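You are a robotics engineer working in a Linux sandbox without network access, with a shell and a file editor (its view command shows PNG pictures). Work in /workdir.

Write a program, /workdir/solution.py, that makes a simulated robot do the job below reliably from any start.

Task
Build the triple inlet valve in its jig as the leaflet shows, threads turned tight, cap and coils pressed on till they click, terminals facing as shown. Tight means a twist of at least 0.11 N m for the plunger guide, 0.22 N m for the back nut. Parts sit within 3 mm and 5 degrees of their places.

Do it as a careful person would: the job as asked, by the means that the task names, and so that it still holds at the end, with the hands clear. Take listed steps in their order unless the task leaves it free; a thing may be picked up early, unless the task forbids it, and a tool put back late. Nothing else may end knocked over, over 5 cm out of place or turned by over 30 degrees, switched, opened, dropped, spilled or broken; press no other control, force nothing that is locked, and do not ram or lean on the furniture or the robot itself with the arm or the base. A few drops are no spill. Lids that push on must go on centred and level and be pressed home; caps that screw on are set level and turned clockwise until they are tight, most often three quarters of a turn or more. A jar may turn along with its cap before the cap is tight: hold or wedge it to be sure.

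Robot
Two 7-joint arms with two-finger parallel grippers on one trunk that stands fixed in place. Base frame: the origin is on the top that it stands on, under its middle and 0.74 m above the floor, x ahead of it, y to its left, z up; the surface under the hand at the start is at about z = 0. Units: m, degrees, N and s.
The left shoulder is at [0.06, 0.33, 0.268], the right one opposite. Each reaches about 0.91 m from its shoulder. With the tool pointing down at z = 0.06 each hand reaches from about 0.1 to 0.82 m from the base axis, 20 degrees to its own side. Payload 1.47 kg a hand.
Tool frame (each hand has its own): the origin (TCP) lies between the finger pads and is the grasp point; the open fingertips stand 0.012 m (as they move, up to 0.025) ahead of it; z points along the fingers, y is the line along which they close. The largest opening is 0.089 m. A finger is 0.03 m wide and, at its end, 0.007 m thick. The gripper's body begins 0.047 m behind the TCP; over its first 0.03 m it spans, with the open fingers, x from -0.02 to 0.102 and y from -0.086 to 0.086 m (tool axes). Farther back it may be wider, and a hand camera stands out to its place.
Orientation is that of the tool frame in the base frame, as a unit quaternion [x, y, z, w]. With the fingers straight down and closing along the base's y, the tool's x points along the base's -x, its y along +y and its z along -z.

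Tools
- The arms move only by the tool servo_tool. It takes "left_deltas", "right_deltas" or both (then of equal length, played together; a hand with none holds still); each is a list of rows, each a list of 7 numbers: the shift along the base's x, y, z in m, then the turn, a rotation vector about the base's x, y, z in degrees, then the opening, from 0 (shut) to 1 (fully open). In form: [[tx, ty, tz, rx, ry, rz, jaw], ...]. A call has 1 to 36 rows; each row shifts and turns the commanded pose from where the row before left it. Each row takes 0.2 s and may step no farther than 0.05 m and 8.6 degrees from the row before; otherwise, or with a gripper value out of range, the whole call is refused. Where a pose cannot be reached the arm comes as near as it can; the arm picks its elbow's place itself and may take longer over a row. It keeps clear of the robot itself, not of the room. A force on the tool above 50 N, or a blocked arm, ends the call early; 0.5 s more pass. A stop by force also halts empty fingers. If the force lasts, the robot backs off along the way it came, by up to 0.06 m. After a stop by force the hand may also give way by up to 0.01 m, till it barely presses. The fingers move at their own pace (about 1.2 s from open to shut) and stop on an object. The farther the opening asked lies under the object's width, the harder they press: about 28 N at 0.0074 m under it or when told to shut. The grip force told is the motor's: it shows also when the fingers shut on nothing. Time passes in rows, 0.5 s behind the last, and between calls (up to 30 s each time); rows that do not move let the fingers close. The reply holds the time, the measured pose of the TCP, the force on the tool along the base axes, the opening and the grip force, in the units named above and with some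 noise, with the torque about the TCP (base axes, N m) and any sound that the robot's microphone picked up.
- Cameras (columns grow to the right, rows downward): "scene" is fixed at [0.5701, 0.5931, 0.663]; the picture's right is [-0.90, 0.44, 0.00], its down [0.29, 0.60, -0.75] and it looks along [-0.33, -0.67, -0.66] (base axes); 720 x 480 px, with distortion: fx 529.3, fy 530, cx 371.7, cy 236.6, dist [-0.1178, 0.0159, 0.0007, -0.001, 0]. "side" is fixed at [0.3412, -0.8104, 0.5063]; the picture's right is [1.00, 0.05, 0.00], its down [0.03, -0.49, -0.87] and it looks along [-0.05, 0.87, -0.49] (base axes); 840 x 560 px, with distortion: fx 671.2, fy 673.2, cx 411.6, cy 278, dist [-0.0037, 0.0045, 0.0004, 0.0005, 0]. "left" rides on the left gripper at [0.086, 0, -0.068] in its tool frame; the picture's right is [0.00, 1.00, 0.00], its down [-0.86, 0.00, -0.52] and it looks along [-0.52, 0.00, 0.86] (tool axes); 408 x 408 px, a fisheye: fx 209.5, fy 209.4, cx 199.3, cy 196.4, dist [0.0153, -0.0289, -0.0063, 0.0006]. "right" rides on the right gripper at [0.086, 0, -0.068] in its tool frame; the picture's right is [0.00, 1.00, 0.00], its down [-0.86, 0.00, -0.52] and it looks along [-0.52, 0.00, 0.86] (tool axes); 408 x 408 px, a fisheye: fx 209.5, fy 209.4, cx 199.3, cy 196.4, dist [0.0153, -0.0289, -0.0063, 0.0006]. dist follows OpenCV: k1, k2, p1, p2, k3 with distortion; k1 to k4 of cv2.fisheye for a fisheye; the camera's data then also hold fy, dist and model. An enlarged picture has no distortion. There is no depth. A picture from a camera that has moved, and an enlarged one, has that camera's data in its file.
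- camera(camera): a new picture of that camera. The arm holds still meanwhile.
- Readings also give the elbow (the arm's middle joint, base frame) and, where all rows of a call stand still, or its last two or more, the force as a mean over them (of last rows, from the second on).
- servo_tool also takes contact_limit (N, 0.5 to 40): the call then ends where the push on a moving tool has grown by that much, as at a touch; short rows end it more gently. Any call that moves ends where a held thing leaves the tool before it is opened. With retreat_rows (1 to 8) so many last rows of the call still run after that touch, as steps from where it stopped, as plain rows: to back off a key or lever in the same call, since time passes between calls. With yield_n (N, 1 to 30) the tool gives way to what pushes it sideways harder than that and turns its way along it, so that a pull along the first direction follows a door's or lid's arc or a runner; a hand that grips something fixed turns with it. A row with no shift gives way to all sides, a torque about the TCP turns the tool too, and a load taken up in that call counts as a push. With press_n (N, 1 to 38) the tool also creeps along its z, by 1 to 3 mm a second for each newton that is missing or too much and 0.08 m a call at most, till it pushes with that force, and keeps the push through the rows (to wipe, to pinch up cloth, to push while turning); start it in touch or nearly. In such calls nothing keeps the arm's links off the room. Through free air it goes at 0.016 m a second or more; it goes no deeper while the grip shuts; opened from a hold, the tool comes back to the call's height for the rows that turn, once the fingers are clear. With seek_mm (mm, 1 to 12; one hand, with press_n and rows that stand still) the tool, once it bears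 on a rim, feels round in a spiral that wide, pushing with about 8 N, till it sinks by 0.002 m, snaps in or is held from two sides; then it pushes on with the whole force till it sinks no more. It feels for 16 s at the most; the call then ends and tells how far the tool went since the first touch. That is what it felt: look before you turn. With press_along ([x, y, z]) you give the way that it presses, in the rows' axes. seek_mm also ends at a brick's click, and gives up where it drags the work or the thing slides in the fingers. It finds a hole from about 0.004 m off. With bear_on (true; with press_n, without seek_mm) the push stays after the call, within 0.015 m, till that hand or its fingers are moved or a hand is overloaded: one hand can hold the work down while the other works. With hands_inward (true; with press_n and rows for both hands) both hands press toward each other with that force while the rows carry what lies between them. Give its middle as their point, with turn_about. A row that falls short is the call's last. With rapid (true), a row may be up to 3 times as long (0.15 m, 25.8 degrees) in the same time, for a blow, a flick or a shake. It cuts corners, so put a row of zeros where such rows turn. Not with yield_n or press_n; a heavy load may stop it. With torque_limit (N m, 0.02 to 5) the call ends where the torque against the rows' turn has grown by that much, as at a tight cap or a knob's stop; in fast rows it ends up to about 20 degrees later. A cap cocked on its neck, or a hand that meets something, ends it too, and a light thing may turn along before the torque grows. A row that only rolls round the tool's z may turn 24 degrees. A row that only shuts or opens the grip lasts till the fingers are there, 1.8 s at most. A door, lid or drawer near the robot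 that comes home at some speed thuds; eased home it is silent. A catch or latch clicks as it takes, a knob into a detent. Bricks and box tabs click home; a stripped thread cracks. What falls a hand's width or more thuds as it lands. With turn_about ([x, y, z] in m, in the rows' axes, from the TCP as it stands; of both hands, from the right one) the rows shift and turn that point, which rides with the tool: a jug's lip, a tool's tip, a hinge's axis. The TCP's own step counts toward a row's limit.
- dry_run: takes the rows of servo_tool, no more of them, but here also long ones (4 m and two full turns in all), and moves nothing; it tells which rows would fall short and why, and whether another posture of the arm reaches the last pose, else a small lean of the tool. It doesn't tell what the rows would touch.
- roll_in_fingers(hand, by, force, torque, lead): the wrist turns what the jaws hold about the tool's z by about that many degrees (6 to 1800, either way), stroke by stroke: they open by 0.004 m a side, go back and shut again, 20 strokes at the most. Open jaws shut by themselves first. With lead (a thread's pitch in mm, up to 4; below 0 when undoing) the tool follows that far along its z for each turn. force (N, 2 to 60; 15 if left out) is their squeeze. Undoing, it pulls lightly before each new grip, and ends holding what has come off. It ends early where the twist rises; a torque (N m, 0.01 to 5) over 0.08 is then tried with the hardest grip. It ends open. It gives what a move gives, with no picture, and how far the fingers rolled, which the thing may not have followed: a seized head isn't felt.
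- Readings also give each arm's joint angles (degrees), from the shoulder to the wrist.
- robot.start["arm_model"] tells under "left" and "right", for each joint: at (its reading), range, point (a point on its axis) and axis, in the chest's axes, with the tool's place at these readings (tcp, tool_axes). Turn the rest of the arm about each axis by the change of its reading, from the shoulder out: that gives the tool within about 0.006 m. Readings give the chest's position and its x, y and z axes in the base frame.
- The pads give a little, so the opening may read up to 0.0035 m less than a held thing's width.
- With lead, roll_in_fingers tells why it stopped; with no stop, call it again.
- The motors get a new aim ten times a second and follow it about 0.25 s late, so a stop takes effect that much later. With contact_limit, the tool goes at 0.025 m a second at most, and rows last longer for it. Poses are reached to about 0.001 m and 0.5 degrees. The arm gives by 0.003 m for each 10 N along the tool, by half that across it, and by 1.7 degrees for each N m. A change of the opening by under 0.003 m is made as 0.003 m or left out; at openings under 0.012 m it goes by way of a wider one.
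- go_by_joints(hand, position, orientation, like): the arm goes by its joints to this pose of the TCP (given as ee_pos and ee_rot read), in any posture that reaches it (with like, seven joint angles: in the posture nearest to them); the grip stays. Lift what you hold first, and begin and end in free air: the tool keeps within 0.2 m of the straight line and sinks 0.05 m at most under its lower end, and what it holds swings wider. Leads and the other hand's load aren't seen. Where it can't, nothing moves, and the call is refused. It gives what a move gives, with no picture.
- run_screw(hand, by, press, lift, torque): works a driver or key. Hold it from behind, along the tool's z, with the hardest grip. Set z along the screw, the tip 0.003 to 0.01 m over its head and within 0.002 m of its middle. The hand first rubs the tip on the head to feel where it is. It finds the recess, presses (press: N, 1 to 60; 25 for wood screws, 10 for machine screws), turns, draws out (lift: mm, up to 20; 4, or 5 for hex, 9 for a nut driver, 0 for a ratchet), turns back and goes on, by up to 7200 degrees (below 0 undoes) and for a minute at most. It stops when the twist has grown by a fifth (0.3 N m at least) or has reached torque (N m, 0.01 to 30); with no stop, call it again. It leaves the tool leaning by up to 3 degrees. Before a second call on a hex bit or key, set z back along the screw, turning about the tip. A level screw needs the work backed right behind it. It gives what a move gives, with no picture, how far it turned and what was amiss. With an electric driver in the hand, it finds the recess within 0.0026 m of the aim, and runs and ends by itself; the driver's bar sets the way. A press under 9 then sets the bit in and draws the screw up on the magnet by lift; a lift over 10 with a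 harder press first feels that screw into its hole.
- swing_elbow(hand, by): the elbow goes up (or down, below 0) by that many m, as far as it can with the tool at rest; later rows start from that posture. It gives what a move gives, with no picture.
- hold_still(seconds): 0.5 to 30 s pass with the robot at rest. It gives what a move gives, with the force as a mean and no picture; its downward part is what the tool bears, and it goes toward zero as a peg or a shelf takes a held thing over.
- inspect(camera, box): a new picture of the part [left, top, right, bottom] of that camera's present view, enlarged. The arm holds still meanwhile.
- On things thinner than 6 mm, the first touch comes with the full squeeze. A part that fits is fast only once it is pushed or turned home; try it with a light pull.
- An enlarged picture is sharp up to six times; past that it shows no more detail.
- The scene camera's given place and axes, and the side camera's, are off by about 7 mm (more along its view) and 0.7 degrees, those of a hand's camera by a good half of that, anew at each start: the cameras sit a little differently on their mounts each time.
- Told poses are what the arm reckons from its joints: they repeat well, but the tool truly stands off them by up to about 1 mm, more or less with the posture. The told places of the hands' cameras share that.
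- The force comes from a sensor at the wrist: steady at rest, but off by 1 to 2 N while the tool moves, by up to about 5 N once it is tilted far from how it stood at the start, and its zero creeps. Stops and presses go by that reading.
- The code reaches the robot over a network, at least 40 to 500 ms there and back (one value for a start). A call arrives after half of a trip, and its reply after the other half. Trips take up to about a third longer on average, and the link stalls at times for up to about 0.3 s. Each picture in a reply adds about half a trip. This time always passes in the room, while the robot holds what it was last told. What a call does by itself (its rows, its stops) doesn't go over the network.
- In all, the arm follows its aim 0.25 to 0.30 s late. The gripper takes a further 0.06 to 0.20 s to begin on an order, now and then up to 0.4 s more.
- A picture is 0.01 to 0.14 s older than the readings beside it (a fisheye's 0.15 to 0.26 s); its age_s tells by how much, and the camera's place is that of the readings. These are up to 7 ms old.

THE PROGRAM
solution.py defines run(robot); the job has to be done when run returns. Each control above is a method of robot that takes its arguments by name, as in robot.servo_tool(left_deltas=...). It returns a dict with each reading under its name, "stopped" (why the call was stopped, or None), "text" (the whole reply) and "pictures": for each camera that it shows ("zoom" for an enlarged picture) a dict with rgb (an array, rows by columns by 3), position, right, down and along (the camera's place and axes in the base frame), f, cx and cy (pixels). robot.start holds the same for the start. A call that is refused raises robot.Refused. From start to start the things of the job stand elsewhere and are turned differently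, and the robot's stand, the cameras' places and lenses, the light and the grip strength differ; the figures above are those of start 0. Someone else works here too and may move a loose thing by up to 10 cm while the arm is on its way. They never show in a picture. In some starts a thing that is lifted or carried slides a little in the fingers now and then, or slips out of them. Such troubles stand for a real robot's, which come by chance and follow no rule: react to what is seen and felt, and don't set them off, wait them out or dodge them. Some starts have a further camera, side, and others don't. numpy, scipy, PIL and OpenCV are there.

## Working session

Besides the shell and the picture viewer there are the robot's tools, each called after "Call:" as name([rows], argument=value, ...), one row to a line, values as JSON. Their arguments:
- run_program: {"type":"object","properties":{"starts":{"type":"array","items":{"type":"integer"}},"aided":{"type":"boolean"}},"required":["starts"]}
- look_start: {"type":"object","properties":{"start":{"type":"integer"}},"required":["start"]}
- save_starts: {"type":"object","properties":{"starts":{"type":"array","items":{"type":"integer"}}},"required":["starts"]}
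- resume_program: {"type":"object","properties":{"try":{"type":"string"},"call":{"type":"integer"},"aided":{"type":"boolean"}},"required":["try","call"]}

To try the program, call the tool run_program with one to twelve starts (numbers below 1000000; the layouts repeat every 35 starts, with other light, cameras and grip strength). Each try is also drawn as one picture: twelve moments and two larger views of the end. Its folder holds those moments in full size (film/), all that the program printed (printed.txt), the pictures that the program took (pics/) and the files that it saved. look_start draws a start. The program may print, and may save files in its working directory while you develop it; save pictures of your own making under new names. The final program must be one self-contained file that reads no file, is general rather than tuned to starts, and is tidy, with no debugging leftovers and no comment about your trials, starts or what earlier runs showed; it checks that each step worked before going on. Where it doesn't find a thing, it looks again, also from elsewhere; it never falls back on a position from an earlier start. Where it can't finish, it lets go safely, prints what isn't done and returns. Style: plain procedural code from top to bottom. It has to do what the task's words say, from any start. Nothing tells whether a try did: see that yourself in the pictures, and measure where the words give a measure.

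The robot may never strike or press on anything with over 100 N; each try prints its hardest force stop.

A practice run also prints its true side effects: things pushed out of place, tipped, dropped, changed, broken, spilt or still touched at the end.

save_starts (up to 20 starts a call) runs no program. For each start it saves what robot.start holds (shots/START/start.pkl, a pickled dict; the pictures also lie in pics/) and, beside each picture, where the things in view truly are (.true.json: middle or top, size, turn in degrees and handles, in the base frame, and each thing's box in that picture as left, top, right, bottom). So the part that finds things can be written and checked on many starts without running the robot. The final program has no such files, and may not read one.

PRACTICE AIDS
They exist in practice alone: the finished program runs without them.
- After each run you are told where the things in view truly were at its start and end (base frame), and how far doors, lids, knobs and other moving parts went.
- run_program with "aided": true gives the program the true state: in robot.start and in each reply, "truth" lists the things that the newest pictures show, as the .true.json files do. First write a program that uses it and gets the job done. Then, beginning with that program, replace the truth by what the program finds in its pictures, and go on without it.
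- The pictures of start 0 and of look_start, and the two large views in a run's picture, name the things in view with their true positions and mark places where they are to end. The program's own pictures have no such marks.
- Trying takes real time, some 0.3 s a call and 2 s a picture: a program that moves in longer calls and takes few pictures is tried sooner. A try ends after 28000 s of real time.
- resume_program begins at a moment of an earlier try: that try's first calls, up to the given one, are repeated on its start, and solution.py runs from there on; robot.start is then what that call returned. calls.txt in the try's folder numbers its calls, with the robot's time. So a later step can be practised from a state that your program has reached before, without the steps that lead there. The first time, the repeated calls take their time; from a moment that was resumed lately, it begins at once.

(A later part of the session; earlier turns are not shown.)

Call:
run_program(starts=[23,24,27,2,3,29,31,32], aided=true)

```text
start 23: the program ran to its end; ended at 1991 s after 1154 calls; force stops 0; side effects: none; picture: runs/037_start23/film.png
truly, at the start (base frame, m): triple valve body middle [0.247, 0.05, 0.031], turned 88.0 degrees; valve diaphragm middle [0.222, -0.1, 0.007], turned 60.0 degrees; valve plunger middle [0.354, 0.049, 0.021], turned -80.0 degrees; valve diaphragm middle [0.346, 0.38, 0.007], turned -118.0 degrees; valve plunger middle [0.378, 0.21, 0.015], turned -131.0 degrees; valve diaphragm middle [0.189, 0.408, 0.007], turned 26.0 degrees; valve plunger middle [0.441, 0.423, 0.015], turned -13.0 degrees; valve bracket middle [0.3, -0.109, 0.005], turned 20.0 degrees; flow limiter middle [0.344, 0.191, 0.006], turned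 133.0 degrees; basket filter middle [0.177, -0.086, 0.012], turned 116.0 degrees; plunger guide middle [0.431, 0.266, 0.015], turned 69.0 degrees; valve coil middle [0.345, -0.202, 0.013], turned -17.0 degrees; plunger guide middle [0.057, 0.15, 0.015], turned -172.0 degrees; valve coil middle [0.209, 0.233, 0.013], turned -80.0 degrees; plunger guide middle [0.416, -0.077, 0.015], turned 124.0 degrees; valve coil middle [0.288, -0.269, 0.013], turned 101.0 degrees
truly, at the end (base frame, m): triple valve body middle [0.383, 0.05, 0.039], turned -90.0 degrees; valve diaphragm middle [0.355, 0.0, 0.051], turned 90.0 degrees; valve diaphragm middle [0.355, 0.05, 0.051], turned -163.0 degrees; valve plunger middle [0.355, 0.0, 0.065], turned -159.0 degrees; valve diaphragm middle [0.356, 0.1, 0.051], turned 11.0 degrees; valve bracket middle [0.41, 0.05, 0.05], turned 90.0 degrees; flow limiter middle [0.41, 0.05, 0.05], turned 151.0 degrees; basket filter middle [0.41, 0.05, 0.067], turned 152.0 degrees; plunger guide middle [0.355, 0.05, 0.066], turned 77.0 degrees; valve coil middle [0.349, 0.05, 0.073], turned -90.0 degrees; plunger guide middle [0.355, 0.1, 0.066], turned -95.0 degrees; valve coil middle [0.348, 0.0, 0.075], turned -91.0 degrees; plunger guide middle [0.355, 0.0, 0.066], turned -51.0 degrees; valve coil middle [0.349, 0.1, 0.073], turned -90.0 degrees; back nut middle [0.41, 0.049, 0.058], turned 120.0 degrees; dust cap middle [0.41, 0.049, 0.073], turned -56.0 degrees
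The valve is built.

start 24: the program ran to its end; ended at 2252 s after 1356 calls; force stops 0; side effects: none; picture: runs/037_start24/film.png
truly, at the start (base frame, m): triple valve body middle [0.254, 0.118, 0.031], turned -151.0 degrees; valve diaphragm middle [0.396, 0.204, 0.007], turned -41.0 degrees; valve plunger middle [0.466, 0.132, 0.015], turned 16.0 degrees; valve diaphragm middle [0.205, 0.254, 0.007], turned -14.0 degrees; valve plunger middle [0.268, 0.424, 0.015], turned -121.0 degrees; valve diaphragm middle [0.085, 0.095, 0.007], turned 65.0 degrees; valve plunger middle [0.26, 0.359, 0.015], turned -53.0 degrees; valve bracket middle [0.22, -0.019, 0.005], turned 88.0 degrees; flow limiter middle [0.131, -0.084, 0.006], turned -139.0 degrees; basket filter middle [0.462, -0.02, 0.012], turned 83.0 degrees; plunger guide middle [0.378, 0.32, 0.015], turned 15.0 degrees; valve coil middle [0.177, -0.336, 0.013], turned -165.0 degrees; plunger guide middle [0.085, 0.231, 0.015], turned 13.0 degrees; valve coil middle [0.31, -0.158, 0.013], turned 136.0 degrees; plunger guide middle [0.4, 0.406, 0.015], turned -80.0 degrees; valve coil middle [0.404, -0.35, 0.013], turned -170.0 degrees
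truly, at the end (base frame, m): triple valve body middle [0.383, 0.05, 0.039], turned -90.0 degrees; valve diaphragm middle [0.355, 0.0, 0.051], turned -76.0 degrees; valve plunger middle [0.354, -0.001, 0.065], turned 1.0 degrees; valve diaphragm middle [0.355, 0.05, 0.051], turned 35.0 degrees; valve plunger middle [0.355, 0.1, 0.065], turned 165.0 degrees; valve diaphragm middle [0.355, 0.1, 0.051], turned 31.0 degrees; valve plunger middle [0.355, 0.05, 0.065], turned -111.0 degrees; valve bracket middle [0.41, 0.05, 0.05], turned 90.0 degrees; flow limiter middle [0.41, 0.05, 0.05], turned -169.0 degrees; basket filter middle [0.41, 0.05, 0.067], turned 117.0 degrees; plunger guide middle [0.355, 0.0, 0.066], turned 73.0 degrees; valve coil middle [0.349, 0.1, 0.073], turned -91.0 degrees; plunger guide middle [0.355, 0.05, 0.066], turned -73.0 degrees; valve coil middle [0.348, 0.0, 0.073], turned -91.0 degrees; plunger guide middle [0.355, 0.1, 0.066], turned 76.0 degrees; valve coil middle [0.349, 0.05, 0.073], turned -90.0 degrees
The valve is built.

start 27: the program ran to its end; ended at 268 s after 180 calls; force stops 0; side effects: none; picture: runs/037_start27/film.png
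truly, at the start (base frame, m): triple valve body middle [0.183, 0.165, 0.031], turned -14.0 degrees; valve diaphragm middle [0.09, 0.463, 0.007], turned 148.0 degrees; valve plunger middle [0.324, 0.194, 0.021], turned 176.0 degrees; valve diaphragm middle [0.416, 0.48, 0.007], turned 49.0 degrees; valve plunger middle [0.397, 0.232, 0.015], turned 44.0 degrees; valve diaphragm middle [0.345, 0.016, 0.007], turned 17.0 degrees; valve plunger middle [0.343, 0.17, 0.021], turned -92.0 degrees; valve bracket middle [0.2, -0.016, 0.005], turned -158.0 degrees; flow limiter middle [0.311, -0.026, 0.006], turned 54.0 degrees; basket filter middle [0.401, -0.004, 0.012], turned -76.0 degrees; plunger guide middle [0.395, 0.372, 0.015], turned -175.0 degrees; valve coil middle [0.298, -0.202, 0.013], turned -168.0 degrees; plunger guide middle [0.379, 0.554, 0.015], turned -87.0 degrees; valve coil middle [0.112, -0.059, 0.013], turned 15.0 degrees; plunger guide middle [0.164, 0.301, 0.015], turned 77.0 degrees; valve coil middle [0.119, 0.028, 0.013], turned 9.0 degrees
truly, at the end (base frame, m): triple valve body middle [0.183, 0.165, 0.031], turned -14.0 degrees; valve diaphragm middle [0.09, 0.463, 0.007], turned 148.0 degrees; valve plunger middle [0.324, 0.194, 0.021], turned 176.0 degrees; valve diaphragm middle [0.416, 0.48, 0.007], turned 49.0 degrees; valve plunger middle [0.397, 0.232, 0.015], turned 44.0 degrees; valve diaphragm middle [0.345, 0.016, 0.007], turned 17.0 degrees; valve plunger middle [0.343, 0.17, 0.021], turned -92.0 degrees; valve bracket middle [0.2, -0.016, 0.005], turned -158.0 degrees; flow limiter middle [0.311, -0.026, 0.006], turned 54.0 degrees; basket filter middle [0.401, -0.004, 0.012], turned -76.0 degrees; plunger guide middle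 [0.395, 0.372, 0.015], turned -175.0 degrees; valve coil middle [0.298, -0.202, 0.013], turned -168.0 degrees; plunger guide middle [0.379, 0.554, 0.015], turned -87.0 degrees; valve coil middle [0.112, -0.059, 0.013], turned 15.0 degrees; plunger guide middle [0.164, 0.301, 0.015], turned 77.0 degrees; valve coil middle [0.119, 0.028, 0.013], turned 9.0 degrees
CRASH   File "solution.py", line 1910, in take_step     if kind=='body': raise RuntimeError('ABORT body')                      ^^^^^^^^^^^^^^^^^^^^^^^^^^^^^^^^ RuntimeError: ABORT body

start 2: the program ran to its end; ended at 1912 s after 1214 calls; force stops 0; side effects: none; picture: runs/037_start2/film.png
truly, at the start (base frame, m): triple valve body middle [0.242, -0.094, 0.031], turned 67.0 degrees; valve diaphragm middle [0.327, 0.115, 0.007], turned -44.0 degrees; valve plunger middle [0.146, 0.238, 0.015], turned 4.0 degrees; valve diaphragm middle [0.272, 0.037, 0.007], turned 24.0 degrees; valve plunger middle [0.206, 0.005, 0.015], turned -63.0 degrees; valve diaphragm middle [0.131, 0.115, 0.007], turned -42.0 degrees; valve plunger middle [0.34, 0.234, 0.015], turned 72.0 degrees; valve bracket middle [0.308, -0.258, 0.005], turned -145.0 degrees; flow limiter middle [0.431, -0.39, 0.006], turned -71.0 degrees; basket filter middle [0.169, -0.336, 0.012], turned 124.0 degrees; plunger guide middle [0.168, 0.177, 0.015], turned 129.0 degrees; valve coil middle [0.347, -0.348, 0.013], turned -13.0 degrees; plunger guide middle [0.266, 0.33, 0.015], turned -173.0 degrees; valve coil middle [0.187, -0.276, 0.013], turned -51.0 degrees; plunger guide middle [0.422, 0.171, 0.015], turned 148.0 degrees; valve coil middle [0.135, -0.202, 0.013], turned 137.0 degrees
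truly, at the end (base frame, m): triple valve body middle [0.382, -0.05, 0.039], turned -90.0 degrees; valve diaphragm middle [0.354, -0.05, 0.051], turned -60.0 degrees; valve plunger middle [0.355, 0.001, 0.065], turned 1.0 degrees; valve diaphragm middle [0.355, -0.099, 0.051], turned -8.0 degrees; valve plunger middle [0.355, -0.099, 0.065], turned -82.0 degrees; valve diaphragm middle [0.355, 0.001, 0.051], turned -66.0 degrees; valve plunger middle [0.354, -0.049, 0.065], turned 56.0 degrees; valve bracket middle [0.41, -0.049, 0.05], turned -90.0 degrees; flow limiter middle [0.41, -0.05, 0.05], turned -43.0 degrees; basket filter middle [0.409, -0.049, 0.067], turned 139.0 degrees; plunger guide middle [0.355, -0.05, 0.066], turned 72.0 degrees; valve coil middle [0.348, 0.0, 0.073], turned -89.0 degrees; plunger guide middle [0.355, 0.0, 0.066], turned 116.0 degrees; valve coil middle [0.348, -0.05, 0.073], turned -89.0 degrees; plunger guide middle [0.355, -0.1, 0.066], turned 175.0 degrees; valve coil middle [0.348, -0.1, 0.073], turned -90.0 degrees
The valve is built.

start 3: the program ran to its end; ended at 3398 s after 1850 calls; force stops 0; side effects: none; picture: runs/037_start3/film.png
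truly, at the start (base frame, m): triple valve body middle [0.18, 0.022, 0.031], turned -92.0 degrees; valve diaphragm middle [0.412, 0.168, 0.007], turned -161.0 degrees; valve plunger middle [0.182, 0.262, 0.015], turned 169.0 degrees; valve diaphragm middle [0.191, 0.122, 0.007], turned -111.0 degrees; valve plunger middle [0.036, 0.217, 0.015], turned -123.0 degrees; valve diaphragm middle [0.25, 0.027, 0.007], turned 95.0 degrees; valve plunger middle [0.307, 0.158, 0.015], turned 108.0 degrees; valve bracket middle [0.322, -0.196, 0.005], turned -83.0 degrees; flow limiter middle [0.203, -0.088, 0.006], turned -152.0 degrees; basket filter middle [0.277, -0.29, 0.012], turned 126.0 degrees; plunger guide middle [0.061, 0.083, 0.015], turned 97.0 degrees; valve coil middle [0.071, -0.095, 0.013], turned -175.0 degrees; plunger guide middle [0.122, 0.183, 0.015], turned -131.0 degrees; valve coil middle [0.003, -0.238, 0.013], turned 113.0 degrees; plunger guide middle [0.298, 0.263, 0.015], turned 146.0 degrees; valve coil middle [0.346, -0.361, 0.013], turned 29.0 degrees
truly, at the end (base frame, m): triple valve body middle [0.333, 0.0, 0.039], turned -90.0 degrees; valve diaphragm middle [0.305, 0.05, 0.051], turned 169.0 degrees; valve plunger middle [0.306, -0.001, 0.065], turned 124.0 degrees; valve diaphragm middle [0.306, 0.0, 0.051], turned -126.0 degrees; valve plunger middle [0.306, 0.05, 0.065], turned -109.0 degrees; valve diaphragm middle [0.306, -0.051, 0.051], turned 78.0 degrees; valve plunger middle [0.306, -0.051, 0.065], turned 93.0 degrees; valve bracket middle [0.361, 0.0, 0.05], turned -91.0 degrees; flow limiter middle [0.36, 0.0, 0.05], turned -169.0 degrees; basket filter middle [0.36, -0.001, 0.067], turned 156.0 degrees; plunger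 guide middle [0.409, 0.188, 0.012], turned 36.0 degrees; valve coil middle [0.071, -0.095, 0.013], turned -175.0 degrees; plunger guide middle [0.122, 0.183, 0.015], turned -131.0 degrees; valve coil middle [0.003, -0.238, 0.013], turned 113.0 degrees; plunger guide middle [0.298, 0.263, 0.015], turned 146.0 degrees; valve coil middle [0.346, -0.361, 0.013], turned 29.0 degrees
CRASH   File "solution.py", line 1908, in take_step     if DEV['t']>DEV.get('limit',3300): raise RuntimeError('ABORT time')                                        ^^^^^^^^^^^^^^^^^^^^^^^^^^^^^^^^ RuntimeError: ABORT time

start 29: the program ran to its end; ended at 1880 s after 1166 calls; force stops 0; side effects: none; picture: runs/037_start29/film.png
truly, at the start (base frame, m): triple valve body middle [0.222, 0.069, 0.031], turned 86.0 degrees; valve diaphragm middle [0.255, 0.387, 0.007], turned 30.0 degrees; valve plunger middle [0.324, 0.16, 0.015], turned -119.0 degrees; valve diaphragm middle [0.432, 0.124, 0.007], turned 142.0 degrees; valve plunger middle [0.188, -0.033, 0.015], turned 40.0 degrees; valve diaphragm middle [0.163, 0.303, 0.007], turned 151.0 degrees; valve plunger middle [0.467, -0.059, 0.015], turned 18.0 degrees; valve bracket middle [0.278, -0.139, 0.005], turned -17.0 degrees; flow limiter middle [0.262, -0.238, 0.006], turned 116.0 degrees; basket filter middle [0.46, 0.053, 0.012], turned 152.0 degrees; plunger guide middle [0.421, 0.189, 0.015], turned -122.0 degrees; valve coil middle [0.328, -0.212, 0.013], turned -39.0 degrees; plunger guide middle [0.134, 0.229, 0.015], turned 69.0 degrees; valve coil middle [0.381, -0.348, 0.013], turned 75.0 degrees; plunger guide middle [0.075, 0.111, 0.015], turned -149.0 degrees; valve coil middle [0.228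, -0.352, 0.013], turned -40.0 degrees
truly, at the end (base frame, m): triple valve body middle [0.383, -0.001, 0.039], turned -90.0 degrees; valve diaphragm middle [0.356, 0.05, 0.051], turned -25.0 degrees; valve plunger middle [0.355, -0.001, 0.065], turned -134.0 degrees; valve diaphragm middle [0.355, -0.05, 0.051], turned 143.0 degrees; valve plunger middle [0.356, 0.05, 0.065], turned 72.0 degrees; valve diaphragm middle [0.355, -0.001, 0.051], turned -13.0 degrees; valve plunger middle [0.355, -0.051, 0.065], turned -17.0 degrees; valve bracket middle [0.41, 0.001, 0.05], turned 90.0 degrees; flow limiter middle [0.41, 0.0, 0.05], turned 92.0 degrees; basket filter middle [0.411, -0.001, 0.067], turned 59.0 degrees; plunger guide middle [0.355, -0.05, 0.066], turned 77.0 degrees; valve coil middle [0.349, -0.051, 0.073], turned -89.0 degrees; plunger guide middle [0.355, 0.05, 0.066], turned -137.0 degrees; valve coil middle [0.349, 0.0, 0.073], turned -90.0 degrees; plunger guide middle [0.355, 0.0, 0.066], turned -93.0 degrees; valve coil middle [0.349, 0.05, 0.073], turned -90.0 degrees
The valve is built.

start 31: the program ran to its end; ended at 1951 s after 1109 calls; force stops 0; side effects: none; picture: runs/037_start31/film.png
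truly, at the start (base frame, m): triple valve body middle [0.243, -0.115, 0.031], turned -109.0 degrees; valve diaphragm middle [0.466, 0.086, 0.007], turned 126.0 degrees; valve plunger middle [0.147, 0.19, 0.015], turned -21.0 degrees; valve diaphragm middle [0.4, 0.276, 0.007], turned 144.0 degrees; valve plunger middle [0.235, 0.229, 0.015], turned -71.0 degrees; valve diaphragm middle [0.212, 0.284, 0.007], turned 98.0 degrees; valve plunger middle [0.347, 0.105, 0.015], turned -82.0 degrees; valve bracket middle [0.276, -0.404, 0.005], turned -60.0 degrees; flow limiter middle [0.152, -0.017, 0.006], turned 45.0 degrees; basket filter middle [0.301, -0.261, 0.012], turned -125.0 degrees; plunger guide middle [0.144, 0.082, 0.015], turned -72.0 degrees; valve coil middle [0.242, 0.066, 0.013], turned 136.0 degrees; plunger guide middle [0.081, 0.093, 0.015], turned -83.0 degrees; valve coil middle [0.158, -0.257, 0.013], turned -49.0 degrees; plunger guide middle [0.353, 0.168, 0.015], turned 78.0 degrees; valve coil middle [0.382, -0.347, 0.013], turned -124.0 degrees
truly, at the end (base frame, m): triple valve body middle [0.383, -0.05, 0.039], turned -90.0 degrees; valve diaphragm middle [0.355, -0.099, 0.051], turned 62.0 degrees; valve plunger middle [0.356, 0.001, 0.065], turned 22.0 degrees; valve diaphragm middle [0.355, -0.049, 0.051], turned 112.0 degrees; valve plunger middle [0.355, -0.049, 0.065], turned -102.0 degrees; valve diaphragm middle [0.356, 0.001, 0.051], turned 34.0 degrees; valve plunger middle [0.355, -0.099, 0.065], turned -99.0 degrees; valve bracket middle [0.41, -0.05, 0.05], turned 89.0 degrees; flow limiter middle [0.411, -0.05, 0.05], turned -7.0 degrees; basket filter middle [0.41, -0.05, 0.067], turned -92.0 degrees; plunger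 guide middle [0.355, -0.05, 0.066], turned 83.0 degrees; valve coil middle [0.348, -0.1, 0.073], turned -91.0 degrees; plunger guide middle [0.355, 0.0, 0.066], turned -36.0 degrees; valve coil middle [0.349, -0.05, 0.073], turned -91.0 degrees; plunger guide middle [0.355, -0.1, 0.066], turned 76.0 degrees; valve coil middle [0.349, 0.0, 0.073], turned -91.0 degrees
The valve is built.

start 32: the program ran to its end; ended at 2816 s after 1465 calls; force stops 0; side effects: none; picture: runs/037_start32/film.png
truly, at the start (base frame, m): triple valve body middle [0.116, 0.131, 0.031], turned -92.0 degrees; valve diaphragm middle [0.212, 0.025, 0.007], turned 103.0 degrees; valve plunger middle [0.425, 0.196, 0.015], turned -52.0 degrees; valve diaphragm middle [0.392, 0.22, 0.007], turned 99.0 degrees; valve plunger middle [0.407, 0.272, 0.015], turned 3.0 degrees; valve diaphragm middle [0.135, 0.249, 0.007], turned -178.0 degrees; valve plunger middle [0.263, 0.006, 0.015], turned -83.0 degrees; valve bracket middle [0.396, -0.254, 0.005], turned -121.0 degrees; flow limiter middle [0.247, -0.382, 0.006], turned 11.0 degrees; basket filter middle [0.332, -0.313, 0.012], turned -163.0 degrees; plunger guide middle [0.424, 0.146, 0.015], turned -41.0 degrees; valve coil middle [0.262, -0.237, 0.013], turned -128.0 degrees; plunger guide middle [0.561, 0.164, 0.015], turned 77.0 degrees; valve coil middle [0.075, -0.153, 0.013], turned 143.0 degrees; plunger guide middle [0.352, -0.161, 0.015], turned -61.0 degrees; valve coil middle [0.155, -0.121, 0.013], turned 33.0 degrees
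truly, at the end (base frame, m): triple valve body middle [0.382, 0.0, 0.039], turned -90.0 degrees; valve diaphragm middle [0.355, -0.049, 0.051], turned 79.0 degrees; valve plunger middle [0.356, 0.0, 0.065], turned -39.0 degrees; valve diaphragm middle [0.356, 0.0, 0.051], turned 63.0 degrees; valve plunger middle [0.356, 0.051, 0.065], turned -44.0 degrees; valve diaphragm middle [0.356, 0.051, 0.051], turned 176.0 degrees; valve plunger middle [0.355, -0.049, 0.065], turned 17.0 degrees; valve bracket middle [0.409, 0.0, 0.05], turned -91.0 degrees; flow limiter middle [0.41, 0.0, 0.05], turned 70.0 degrees; basket filter middle [0.411, 0.0, 0.067], turned -128.0 degrees; plunger guide middle [0.355, 0.0, 0.066], turned 74.0 degrees; valve coil middle [0.349, 0.0, 0.073], turned -90.0 degrees; plunger guide middle [0.355, 0.05, 0.066], turned 97.0 degrees; valve coil middle [0.349, 0.05, 0.073], turned -90.0 degrees; plunger guide middle [0.355, -0.05, 0.066], turned -63.0 degrees; valve coil middle [0.348, -0.05, 0.073], turned -91.0 degrees
The valve is built.
```

```bash
cd /workdir; cat dev/rep2.sh; sh dev/rep2.sh 037 150 | cut -c1-170 | head -150
```

```text
# short report: only the unusual
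for d in /workdir/runs/$1*; do echo "== $(basename $d) $(grep -E '^END' $d/log.txt)"; grep -E '^(SLID|PRINT|WRONG|EXAM|SEAT.*(!|none|score 0\.[0-4]))|seek_mm|seek_=' $d/log.txt | grep -v -E '^SLID coil|^EXAM yes guide.*tilt 10[0-9] truth|survey1 |is built' | sed -E -e "s/Setback with the [a-z]*: //; s/PRINT //" -e 's/^([0-9]+) t[0-9]+ .*seek_.*/seek@\1/' | tr '\n' ' ' | cut -c1-${2:-1500}; echo; done
== 037_start2 END t1912 cpu 141 mem 439
EXAM yes coil c279 [ 135. -202.   13.] tilt 0 truth [ 135. -202.   13.] 0 0.70 [0.71 0.58] 10s c503 PROBE unpressed cap seek@663 seek@747 seek@1024 c1

== 037_start23 END t1990 cpu 95 mem 449
c442 PROBE unpressed cap seek@617 EXAM yes guide c859 [379. 350.  15.] tilt 90 truth [379. 350.  15.] 90 0.73 [0.66 0.13] 4s seek@1062 c1062 PROBE unp

== 037_start24 END t2252 cpu 183 mem 459
EXAM no plunger c238 [327.  26.  10.] tilt 90 truth [466. 132.  15.] 0 0.51 [0.39 0.33] 5s EXAM yes plunger c254 [261. 359.  15.] tilt 0 truth [260. 3

== 037_start27 END t268 cpu 15 mem 405
c166 the right hand cannot look at the jig. c169 the right hand cannot look at the jig. c172 the right hand cannot look at the jig. c175 the right han

== 037_start29 END t1880 cpu 166 mem 465
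c444 PROBE unpressed cap seek@644 seek@677 seek@706 EXAM yes guide c746 [422. 290.  15.] tilt 90 truth [421. 290.  15.] 90 0.67 [0.51 0.08] 3s EXAM ye

== 037_start3 END t3398 cpu 302 mem 471
c470 PROBE unpressed cap seek@671 EXAM no guide c747 [60. 84. 15.] tilt 90 truth [112.  41.  12.] 106 0.27 [0.06 0.02] 1s c747 the guide is not where 

== 037_start31 END t1950 cpu 109 mem 460
c434 PROBE unpressed cap seek@821 EXAM yes guide c887 [ 425. -239.   15.] tilt 90 truth [ 425. -239.   15.] 90 0.70 [0.54 0.11] 3s c988 PROBE unpresse

== 037_start32 END t2816 cpu 244 mem 440
EXAM no guide c231 [540.  60.  12.] tilt 106 truth [561. 164.  15.] 90 0.47 [0.26 0.16] 6s EXAM no guide c244 [329.  76.  21.] tilt 90 truth [424. 146
```

```bash
cd /workdir; sh dev/rep2.sh 037_start3 5000 | sed 's/PROBE unpressed//g'; sh dev/rep2.sh 037_start24 1500; grep -h 'SEAT coil\|SEAT cap\|PROBE' runs/037_start*/log.txt | cut -c1-50 | tr '\n' ';' | sed 's/SEAT//g; s/ score / /g; s/right/r/g; s/left/l/g; s/PRINT c[0-9]* PROBE unpressed/\nP/g'
```

```text
== 037_start3 END t3398 cpu 302 mem 471
c470  cap seek@671 EXAM no guide c747 [60. 84. 15.] tilt 90 truth [112.  41.  12.] 106 0.27 [0.06 0.02] 1s c747 the guide is not where it was seen. c776 survey2 10 guide c1205 the guide could not be brought into a good grip. EXAM yes guide c1462 [174.  32.  15.] tilt 90 truth [174.  32.  15.] 90 0.69 [0.51 0.12] 4s c1623 the guide could not be brought into a good grip. c1847 the hand did not get down to the guide. c1850 CRASH   File "solution.py", line 1908, in take_step     if DEV['t']>DEV.get('limit',3300): raise RuntimeError('ABORT time')                                        ^^^^^^^^^^^^^^^^^^^^^^^^^^^^^^^^ RuntimeError: ABORT time  

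== 037_start31 END t1950 cpu 109 mem 460
c434  cap seek@821 EXAM yes guide c887 [ 425. -239.   15.] tilt 90 truth [ 425. -239.   15.] 90 0.70 [0.54 0.11] 3s c988  coil 

== 037_start32 END t2816 cpu 244 mem 440
EXAM no guide c231 [540.  60.  12.] tilt 106 truth [561. 164.  15.] 90 0.47 [0.26 0.16] 6s EXAM no guide c244 [329.  76.  21.] tilt 90 truth [424. 146.  15.] 90 0.48 [0.23 0.1 ] 4s EXAM no guide c262 [343. -75.  18.] tilt 106 truth [ 352. -161.   15.] 90 0.46 [0.23 0.09] 9s EXAM no guide c280 [548. -35.  12.] tilt 106 truth [561. 164.  15.] 90 0.47 [0.25 0.17] 7s EXAM no guide c299 [ 554. -109.   12.] tilt 106 truth [ 352. -161.   15.] 90 0.42 [0.31 0.11] 3s EXAM yes guide c314 [562. 164.  15.] tilt 90 truth [561. 164.  15.] 90 0.68 [0.49 0.09] 3s SLID limiter [0.9 0.  1.5] [ 0.   0.1 -0. ] seek@643 c643  cap c753 the right hand did not arrive: stopped in row 8 (right hand): the held thing left the tool; the commanded pose is now the measured one. c781 survey2 10 diaphragm EXAM yes diaphragm c796 [155. 115.   6.] tilt 0 truth [155. 114.   7.] 0 0.80 [0.66 0.42] 4s c851 the right hand did not arrive: stopped in row 9 (right hand): the held thing left the tool; the commanded pose is now the measured one. c875 survey3 10 plunger EXAM no plunger c888 [330. -23.  10.] tilt 90 truth [290. -17.   4.] 90 0.48 [0.27 0.19] 4s EXAM yes plunger c900 [291. -16.   4.] tilt 90 truth [290. -17.   4.] 90 0.67 [0.57 0.35] 3s c943 the plunger did not come up. c967 survey4 10 plunger EXAM yes plunger c980 [228. -13.  15.] tilt 0 truth [228. -12.  15.] 0 0.71 [0.63 0.4 ] 3s seek@1002 c1352  coil seek@1402 

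== 037_start24 END t2252 cpu 183 mem 459
EXAM no plunger c238 [327.  26.  10.] tilt 90 truth [466. 132.  15.] 0 0.51 [0.39 0.33] 5s EXAM yes plunger c254 [261. 359.  15.] tilt 0 truth [260. 359.  15.] 0 0.73 [0.55 0.36] 3s c387 the fingers did not close on the limiter. c418 survey2 10 limiter EXAM BAD limiter c433 [ 174. -172.    6.] tilt 179 truth [ 174. -171.    6.] 0 0.78 [0.47 0.48] 3s WRONG limiter c456 [ 174. -170.    6.] tilt 180 truth [ 174. -171.    6.] 0  EXAM yes limiter c489 [226. -11.   9.] tilt 90 truth [226. -11.   9.] 90 0.77 [0.65 0.64] 5s WRONG limiter c525 [ 416. -140.    6.] tilt 0 truth [ 415. -140.    6.] 180  seek@634 c634 PROBE unpressed cap seek@819 seek@850 seek@1237 c1237 PROBE unpressed coil seek@1282 seek@1343 


P cap; cap r rise 1.0 0.89; cap r rise -0.1 0.90;
P coil; coil r rise 0.9/0deg 0.61; coil r rise -0.5/0deg 0.60; coil r rise -0.9/1deg 0.73; coil r rise -0.7/1deg 0.74;
P cap; cap l rise 0.7 0.90; cap l rise -0.6 0.90;
P coil; coil r rise 1.1/0deg 0.75; coil r rise 1.1/-1deg 0.75; coil r rise -0.2/1deg 0.72; coil r rise -0.0/-0deg 0.61;
P cap; cap l rise 0.7 0.90;
P coil; coil r rise 2.4/-0deg 0.59; coil r rise 0.6/-1deg 0.62; coil r rise 0.5/0deg 0.78; coil l rise 0.3/0deg 0.77;
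P cap; cap r rise 0.9 0.89; cap r rise 0.0 0.89;
P coil; coil r rise 0.9/0deg 0.75; coil r rise -0.5/0deg 0.76; coil r rise 0.1/-0deg 0.61; coil l rise -0.2/-0deg 0.60;
P cap; cap l rise 1.1 0.88; cap l rise 0.1 0.89;
P cap; cap r rise 1.4 0.88; cap r rise -0.0 0.88;
P coil; coil r rise 1.4/-0deg 0.60; coil r rise 0.4/-0deg 0.61; coil r rise -0.4/-0deg 0.74; coil r rise -0.3/-0deg 0.74;
P cap; cap r rise 0.1 0.87;
P coil; coil l rise 2.2/0deg 0.58; coil l rise 0.9/0deg 0.61; coil r rise -0.4/0deg 0.75; coil r rise -0.5/0deg 0.74;
```

```bash
cd /workdir; grep -n 'PROBE unpressed coil' runs/037_start23/log.txt; n=$(grep -n 'PROBE unpressed coil' runs/037_start23/log.txt | cut -d: -f1); sed -n "$((n-4)),$((n+48))p" runs/037_start23/log.txt | grep -v '   locate\|   fit\|dry_run' | cut -c1-150; echo; head -60 runs/037_start27/log.txt | cut -c1-100 | tail -5;  sed -n '/^15[0-9] /,/^170 /p' runs/037_start27/log.txt | cut -c1-220
```

```text
1255:PRINT c1062 PROBE unpressed coil
1060 t1839 servo r 3  [357.9 -0.1 129.5] F 1 -0 -1.0 w30.7 g27 j -1 46 49  
1061 t1840 servo r 13 conta=4 [357.3 -0.1 124.0] F 0 -0 -1.1 w30.7 g27 j -1 45 49 stopped in row 4 (right hand): TOUCH 
1062 t1851 servo r 3 press=9 seek_=3 [357.5 -3.4 98.7] F 1 2 -0.4 w30.7 g28 j -1 39 48 the right tool went since the first touch: [0.0002, -0.0036, 0.
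LOWER coil right foot 53.4
PRINT c1062 PROBE unpressed coil
1063 t1853 servo r 2  [357.5 -4.3 98.7] F 1 -0 -0.2 w37.4 g0 j -1 39 48  
1064 t1854 servo r 4  [357.6 -6.0 154.2] F 1 -0 -0.2 w37.4 g0 j 2 48 46  
1066 t1856 servo r 4  [356.2 0.1 150.1] F 1 -0 0.0 w37.4 g0 j -0 49 48  
1067 t1858 servo r 2  [356.2 -0.0 150.1] F 1 -0 0.0 w69.9 g0 j -0 49 48  
SEAT coil right rise 1.1/0deg score 0.75
1070 t1860 servo r 2  [356.2 -0.0 150.1] F 1 -0 0.2 w17.8 g0 j -0 49 48  
1071 t1862 servo r 2  [355.8 -0.7 132.1] F 1 -0 -0.2 w17.8 g0 j -1 46 48  
1072 t1863 servo r 3  [355.8 -0.6 118.7] F 0 -0 -0.1 w17.8 g0 j -2 44 49  
1073 t1865 servo r 7 conta=3 [356.1 -0.6 112.8] F 0 -0 0.2 w17.8 g0 j -2 44 49 stopped in row 5 (right hand): TOUCH 
1074 t1868 servo r 8 press=14 [357.3 1.4 112.5] F -2 -2 14.2 w14.1 g0 j -2 44 49  
1075 t1870 servo r 8 press=24 [357.5 1.9 112.5] F -5 -6 24.8 w14.4 g2 j -2 43 49  
1076 t1872 servo r 8 press=31 [357.6 1.9 112.5] F -7 -7 30.6 w14.4 g2 j -2 43 49  
1077 t1874 servo r 8 press=37 [357.6 2.2 112.4] F -9 -10 37.0 w14.8 g4 j -2 43 49  
1078 t1876 servo r 4  [356.5 0.5 119.4] F 1 0 -0.5 w16.6 g0 j -2 45 49 stopped in row 3 (right hand): the held thing left the tool 
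1080 t1877 servo r 2  [355.5 -0.7 149.3] F 1 -0 -0.4 w16.6 g0 j 0 49 48  
1081 t1879 servo r 2  [355.7 -0.6 149.4] F 1 -0 -0.3 w69.6 g0 j 0 49 48  
SEAT coil right rise 1.1/-1deg score 0.75
=== step 16 ('coil', (0, 0.0)) call 1083 cpu 93
PLAN coil [ 345. -203.   13.] up 1.00 right w 31 [ 25. 316.  36.  48.   0.] gap 209 -> up 1.00 cpu 0.0
1086 t1882 servo r 2  [355.7 -0.6 149.4] F 1 -0 -0.3 w38.9 g0 j 0 49 48  
1088 t1886 servo r 14  [346.4 -197.8 91.2] F 0 -0 0.0 w38.9 g0 j -1 37 -47  
1089 t1887 servo r 2  [346.5 -197.7 91.3] F 0 -0 0.0 w55.5 g0 j -1 37 -47  
LOOK coil c1090 [ 345. -202.   13.] tilt 0 truth [ 345. -202.   13.] 0 

126 t195 servo r 3  [99.7 -87.6 330.5] F -0 0 -0.1 w88.7 g0 j 4 89 -19  
132 dry_run right every row is in reach
133 t205 servo r 26  [430.4 -182.2 330.8] F -0 0 -0.2 w88.7 g0 j -12 81 -85  
139 dry_run right every row is in reach
140 t213 servo r 21  [275.1 -401.1 331.0] F 0 0 -0.2 w88.7 g0 j -16 94 6  
150 t227 swing r 0 by=0.3 [160.2 -150.7 329.3] F 0 -0 -0.3 w88.7 g0 j 7 94 72 right hand out of reach, approached as far as the arm can: row 1 
151 t228 servo r 3  [159.6 -151.4 329.6] F -0 0 -0.2 w88.7 g0 j 8 94 72  
157 dry_run right every row is in reach
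158 t236 servo r 16  [-43.8 -147.0 329.2] F 0 0 -0.1 w88.7 g0 j 20 98 47  
159 t237 swing r 0 by=0.3 [-44.0 -146.6 329.4] F -0 0 -0.2 w88.7 g0 j 8 93 65 right hand out of reach, approached as far as the arm can: row 1 
160 t239 servo r 3  [-44.0 -146.6 329.5] F -0 0 -0.2 w88.7 g0 j 8 93 64  
166 t247 servo r 2  [-44.0 -146.6 329.4] F -0 0 -0.1 w88.7 g0 j 8 93 64  
PRINT c166 Setback with the body: the right hand cannot look at the jig.
167 t249 servo l 2  [257.7 528.3 329.3] F 0 0 0.1 w88.7 g0 j -7 86 -37  
168 t250 servo r 2  [-44.0 -146.6 329.4] F -0 0 -0.1 w88.7 g0 j 8 93 64  
169 t252 servo r 2  [-44.0 -146.6 329.4] F -0 0 0.0 w88.7 g0 j 8 93 64  
PRINT c169 Setback with the body: the right hand cannot look at the jig.
170 t253 servo l 2  [257.7 528.2 329.3] F 0 0 0.0 w88.7 g0 j -7 86 -37  
```

```bash
cd /workdir; sed -n 1,58p src/e_map.py; grep -E '^(PLAN|LOOK|WRONG|EXAM|PRINT|SLID)' runs/037_start3/log.txt | awk '/guide/{f=1} f' | cut -c1-130 | head -90
```

```text
# ---------------------------------------------------------------- room for the hand

SHOULDER = dict(left=np.array([60.0, 330.0]), right=np.array([60.0, -330.0]))
POSTS = (*SHOULDER.values(), np.array([-30.0, 0.0]))
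TRAVEL_HEIGHT, HOVER, CLEAR = 330.0, 55.0, 10.0
MAP = {}  # charts of the bench, and lists of places: where things got lost, not to be used, and looked at in vain


def note_ground(pics):
    """Notes where these pictures show bare mat and where paper, and takes the mat's outline for the bench's."""
    for pic in pics:
        mat, seen = from_above(pic, AIR, 0)
        MAP['bare'] = MAP.get('bare', False) | (mat > 0.5)
        if pic['tool'] is not None:
            MAP['views'] = MAP.get('views', 0.01) + seen
            MAP['bright'] = MAP.get('bright', 0) + from_above(pic, PAPER, 0)[0]
    labels = ndimage.label(cv2.erode(cv2.morphologyEx(np.uint8(MAP['bare']), cv2.MORPH_CLOSE, disc(2)), disc(12)))[0]
    inside = np.argwhere((labels > 0) & (np.bincount(labels.ravel())[labels] > 1500))
    corners = np.vstack([inside, np.transpose(map_cells(MAP['robot'])) // CELL])[:, ::-1]
    MAP['bench'] = cv2.fillConvexPoly(np.zeros(labels.shape, np.uint8), cv2.convexHull(np.int32(corners)), 1) > 0


def map_clutter():
    """Gives a height to all ground that is neither bare mat nor a known thing: bins with their jutting rims,
    the sloping leaflet, the walls."""
    heights = np.zeros(GROUND.shape[:2], np.float32)
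    for jig in all_of('jig'):
        known = MAP['known'] = MAP.get('known', False) | (cv2.dilate(heights_of(THINGS), disc(8))[::CELL, ::CELL] > 0)
        near_robot = (GROUND[..., 0] < 60) & (abs(GROUND[..., 1]) < 450)
        taken = cv2.morphologyEx(np.uint8(~(MAP['bare'] | known | near_robot)), cv2.MORPH_OPEN, disc(2))
        depth = ndimage.distance_transform_edt(cv2.morphologyEx(taken, cv2.MORPH_CLOSE, disc(3))) * CELL
        labels, count = ndimage.label(depth > 0)
        heights = np.clip(3.5 * ndimage.maximum(depth, labels, np.arange(count + 1)), 35, 160)[labels]
        solid = np.float32(depth > 0)
        paper = (cv2.blur(solid * np.float32(MAP['bright'] / MAP['views']), (81, 81)) > 0.25 * cv2.blur(solid, (81, 81))) & (heights > 100)
        ahead = cv2.line(np.zeros((141, 141), np.float32), (70, 70), np.int32(70.5 - 70 * jig['pose'][1::-1, 0]), 1)
        slope = 2.4 * CELL * 70 * cv2.filter2D(solid * paper, -1, ahead / ahead.sum())
        rims = cv2.dilate(np.float32(heights * solid * (heights > 100) * ~paper), disc(13))
        heights = np.maximum(solid * np.minimum(np.maximum(heights * ~paper, 20 + slope), 290), rims)
    heights[~MAP['bench']] = 1000
    MAP['clutter'] = np.float32(np.kron(heights, np.ones((CELL, CELL))))
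    map_room()


def charts(heights):
    """A height map as it is, a little wider for the fingers, and generous for the rest of the hand."""
    return dict(exact=heights, tight=cv2.dilate(heights, disc(2)), loose=cv2.dilate(cv2.dilate(heights, disc(2)), disc(6)))


BOOM, UNDER_BOOM = charts(heights_of([dict(kind='boom', pose=pose())])), 82.0


def map_room(but=None):
    """Height maps of all that stands about but the mast's boom, which the fingers can reach under."""
    MAP.update(charts(np.maximum(MAP['clutter'], heights_of([t for t in THINGS if t is not but and t['kind'] != 'boom']))))


PLAN guide [60. 84. 15.] up 0.00 right w 12.9 [ 91. 497.  30.   5. -15.] gap 130 -> up 1.00 cpu 0.1
LOOK guide c734 [60. 84. 15.] tilt 90 truth [112.  41.  12.] 106 fallen
EXAM no guide c747 [60. 84. 15.] tilt 90 truth [112.  41.  12.] 106 0.27 [0.06 0.02] 1s
PRINT c747 Setback with the guide: the guide is not where it was seen.
PRINT c776 survey2 10 guide
EXAM yes guide c789 [112.  41.  12.] tilt 106 truth [112.  41.  12.] 106 0.69 [0.6  0.11] 3s
PLAN guide none of 152 x 90 cpu 0.0
PLAN guide [112.  41.  12.] up -0.28 right w 30.6 [ 80. 375.  33. -88.   0.] gap 171 -> up 0.00 cpu 0.0
LOOK guide c796 [112.  42.  12.] tilt 106 truth [112.  41.  12.] 106 
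EXAM yes guide c822 [172.  29.  12.] tilt 106 truth [172.  29.  12.] 106 0.70 [0.62 0.12] 6s
PLAN guide none of 298 x 90 cpu 0.1
PLAN guide [172.  29.  12.] up -0.28 right w 12.9 [ 74. 364.  26. -35.   0.] gap 199 -> up 0.00 cpu 0.1
LOOK guide c829 [172.  29.  12.] tilt 106 truth [172.  29.  12.] 106 
EXAM yes guide c857 [171.  32.  12.] tilt 106 truth [171.  32.  12.] 106 0.71 [0.64 0.12] 4s
PLAN guide none of 195 x 90 cpu 0.0
PLAN guide [171.  32.  12.] up -0.28 right w 30.6 [ 71. 385.  31. -61.   0.] gap 188 -> up 0.00 cpu 0.0
LOOK guide c864 [172.  32.  12.] tilt 106 truth [171.  32.  12.] 106 
EXAM yes guide c892 [172.  29.  12.] tilt 106 truth [172.  29.  12.] 106 0.71 [0.59 0.13] 4s
PLAN guide none of 260 x 90 cpu 0.1
PLAN guide [172.  29.  12.] up -0.28 right w 30.6 [ 71. 388.  31. -42.  -0.] gap 183 -> up 0.00 cpu 0.1
LOOK guide c899 [173.  29.  12.] tilt 106 truth [172.  29.  12.] 106 
EXAM yes guide c929 [173.  29.  12.] tilt 106 truth [173.  29.  12.] 106 0.69 [0.59 0.12] 3s
PLAN guide none of 303 x 90 cpu 0.1
PLAN guide [173.  29.  12.] up -0.28 right w 30.6 [ 71. 389.  31. -32.  -0.] gap 187 -> up 0.00 cpu 0.1
LOOK guide c936 [174.  30.  12.] tilt 106 truth [173.  29.  12.] 106 
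EXAM yes guide c966 [172.  30.  12.] tilt 106 truth [172.  30.  12.] 106 0.71 [0.59 0.12] 4s
PLAN guide none of 264 x 90 cpu 0.1
PLAN guide [172.  30.  12.] up -0.28 right w 30.6 [ 71. 389.  31. -36.   0.] gap 183 -> up 0.00 cpu 0.1
LOOK guide c973 [173.  31.  12.] tilt 106 truth [172.  30.  12.] 106 
EXAM yes guide c1001 [172.  30.  12.] tilt 106 truth [172.  30.  12.] 106 0.71 [0.65 0.12] 3s
PLAN guide none of 245 x 90 cpu 0.1
PLAN guide [172.  30.  12.] up -0.28 right w 30.6 [ 71. 387.  31. -46.   0.] gap 182 -> up 0.00 cpu 0.0
LOOK guide c1008 [172.  31.  12.] tilt 106 truth [172.  30.  12.] 106 
EXAM yes guide c1036 [173.  29.  12.] tilt 106 truth [173.  29.  12.] 106 0.70 [0.61 0.12] 3s
PLAN guide none of 310 x 90 cpu 0.1
PLAN guide [173.  29.  12.] up -0.28 right w 12.9 [ 74. 364.  26. -33.  -0.] gap 202 -> up 0.00 cpu 0.1
LOOK guide c1043 [174.  29.  12.] tilt 106 truth [173.  29.  12.] 106 
EXAM yes guide c1073 [172.  31.  12.] tilt 106 truth [171.  31.  12.] 106 0.71 [0.59 0.14] 3s
PLAN guide none of 196 x 90 cpu 0.0
PLAN guide [172.  31.  12.] up -0.28 right w 30.6 [ 71. 385.  31. -53.  -0.] gap 183 -> up 0.00 cpu 0.0
LOOK guide c1080 [172.  32.  12.] tilt 106 truth [171.  31.  12.] 106 
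EXAM yes guide c1110 [172.  29.  12.] tilt 106 truth [172.  29.  12.] 106 0.70 [0.61 0.12] 4s
PLAN guide none of 270 x 90 cpu 0.1
PLAN guide [172.  29.  12.] up -0.28 right w 30.6 [ 71. 389.  31. -35.  -0.] gap 184 -> up 0.00 cpu 0.1
LOOK guide c1117 [173.  29.  12.] tilt 106 truth [172.  29.  12.] 106 
EXAM yes guide c1147 [172.  29.  12.] tilt 106 truth [172.  29.  12.] 106 0.71 [0.58 0.13] 3s
PLAN guide none of 258 x 90 cpu 0.1
PLAN guide [172.  29.  12.] up -0.28 right w 12.9 [ 74. 366.  26. -44.   0.] gap 191 -> up 0.00 cpu 0.1
LOOK guide c1154 [173.  30.  12.] tilt 106 truth [172.  29.  12.] 106 
EXAM yes guide c1184 [172.  31.  12.] tilt 106 truth [172.  31.  12.] 106 0.72 [0.61 0.12] 6s
PLAN guide none of 194 x 90 cpu 0.0
PLAN guide [172.  31.  12.] up -0.28 right w 12.9 [ 75. 370.  26. -58.  -0.] gap 182 -> up 0.00 cpu 0.0
LOOK guide c1191 [172.  31.  12.] tilt 106 truth [172.  31.  12.] 106 
PRINT c1205 Setback with the guide: the guide could not be brought into a good grip.
EXAM yes guide c1223 [172.  32.  12.] tilt 106 truth [171.  31.  12.] 106 0.72 [0.62 0.13] 6s
PLAN guide none of 194 x 90 cpu 0.0
PLAN guide [172.  32.  12.] up -0.28 right w 30.6 [ 71. 386.  31. -55.   0.] gap 184 -> up 0.00 cpu 0.0
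LOOK guide c1230 [172.  32.  12.] tilt 106 truth [171.  31.  12.] 106 
EXAM yes guide c1260 [172.  30.  12.] tilt 106 truth [172.  30.  12.] 106 0.71 [0.65 0.14] 6s
PLAN guide none of 260 x 90 cpu 0.1
PLAN guide [172.  30.  12.] up -0.28 right w 12.9 [ 74. 365.  26. -46.  -0.] gap 189 -> up 0.00 cpu 0.1
LOOK guide c1267 [173.  30.  12.] tilt 106 truth [172.  30.  12.] 106 
EXAM yes guide c1293 [172.  31.  12.] tilt 106 truth [172.  30.  12.] 106 0.71 [0.64 0.13] 3s
PLAN guide none of 196 x 90 cpu 0.0
PLAN guide [172.  31.  12.] up -0.28 right w 12.9 [ 75. 371.  26. -64.  -0.] gap 182 -> up 0.00 cpu 0.0
LOOK guide c1300 [173.  31.  12.] tilt 106 truth [172.  30.  12.] 106 
EXAM yes guide c1326 [172.  31.  12.] tilt 106 truth [172.  31.  12.] 106 0.71 [0.55 0.14] 6s
PLAN guide none of 194 x 90 cpu 0.0
PLAN guide [172.  31.  12.] up -0.28 right w 30.6 [ 71. 386.  31. -54.   0.] gap 185 -> up 0.00 cpu 0.0
LOOK guide c1333 [173.  31.  12.] tilt 106 truth [172.  31.  12.] 106 
EXAM yes guide c1361 [172.  30.  12.] tilt 106 truth [172.  29.  12.] 106 0.70 [0.6  0.11] 3s
PLAN guide none of 260 x 90 cpu 0.1
PLAN guide [172.  30.  12.] up -0.28 right w 30.6 [ 71. 388.  31. -36.  -0.] gap 184 -> up 0.00 cpu 0.1
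LOOK guide c1368 [173.  30.  12.] tilt 106 truth [172.  29.  12.] 106 
EXAM yes guide c1396 [173.  29.  12.] tilt 106 truth [172.  29.  12.] 106 0.70 [0.58 0.12] 3s
PLAN guide none of 260 x 90 cpu 0.1
PLAN guide [173.  29.  12.] up -0.28 right w 12.9 [ 74. 366.  26. -44.  -0.] gap 191 -> up 0.00 cpu 0.1
LOOK guide c1403 [173.  29.  12.] tilt 106 truth [172.  29.  12.] 106 
EXAM yes guide c1429 [172.  31.  12.] tilt 106 truth [172.  31.  12.] 106 0.71 [0.64 0.11] 3s
PLAN guide none of 200 x 90 cpu 0.0
PLAN guide [172.  31.  12.] up -0.28 right w 12.9 [ 75. 368.  26. -55.  -0.] gap 183 -> up 0.00 cpu 0.0
LOOK guide c1436 [172.  31.  12.] tilt 106 truth [172.  31.  12.] 106 
EXAM yes guide c1462 [174.  32.  15.] tilt 90 truth [174.  32.  15.] 90 0.69 [0.51 0.12] 4s
PLAN guide none of 347 x 90 cpu 0.2
PLAN guide [174.  32.  15.] up -0.00 left w 12.9 [-71. 316.  30.  75.  -0.] gap 184 -> up 0.00 cpu 0.1
LOOK guide c1475 [175.  33.  15.] tilt 90 truth [174.  32.  15.] 90 
EXAM yes guide c1503 [404. 181.  12.] tilt 106 truth [404. 181.  12.] 106 0.68 [0.56 0.12] 4s
PLAN guide none of 283 x 108 cpu 0.6
PLAN guide [404. 181.  12.] up -0.28 left w 12.9 [-26. 370.  26.  74.  -0.] gap 239 -> up 0.00 cpu 0.1
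LOOK guide c1510 [404. 181.  12.] tilt 106 truth [404. 181.  12.] 106 
```

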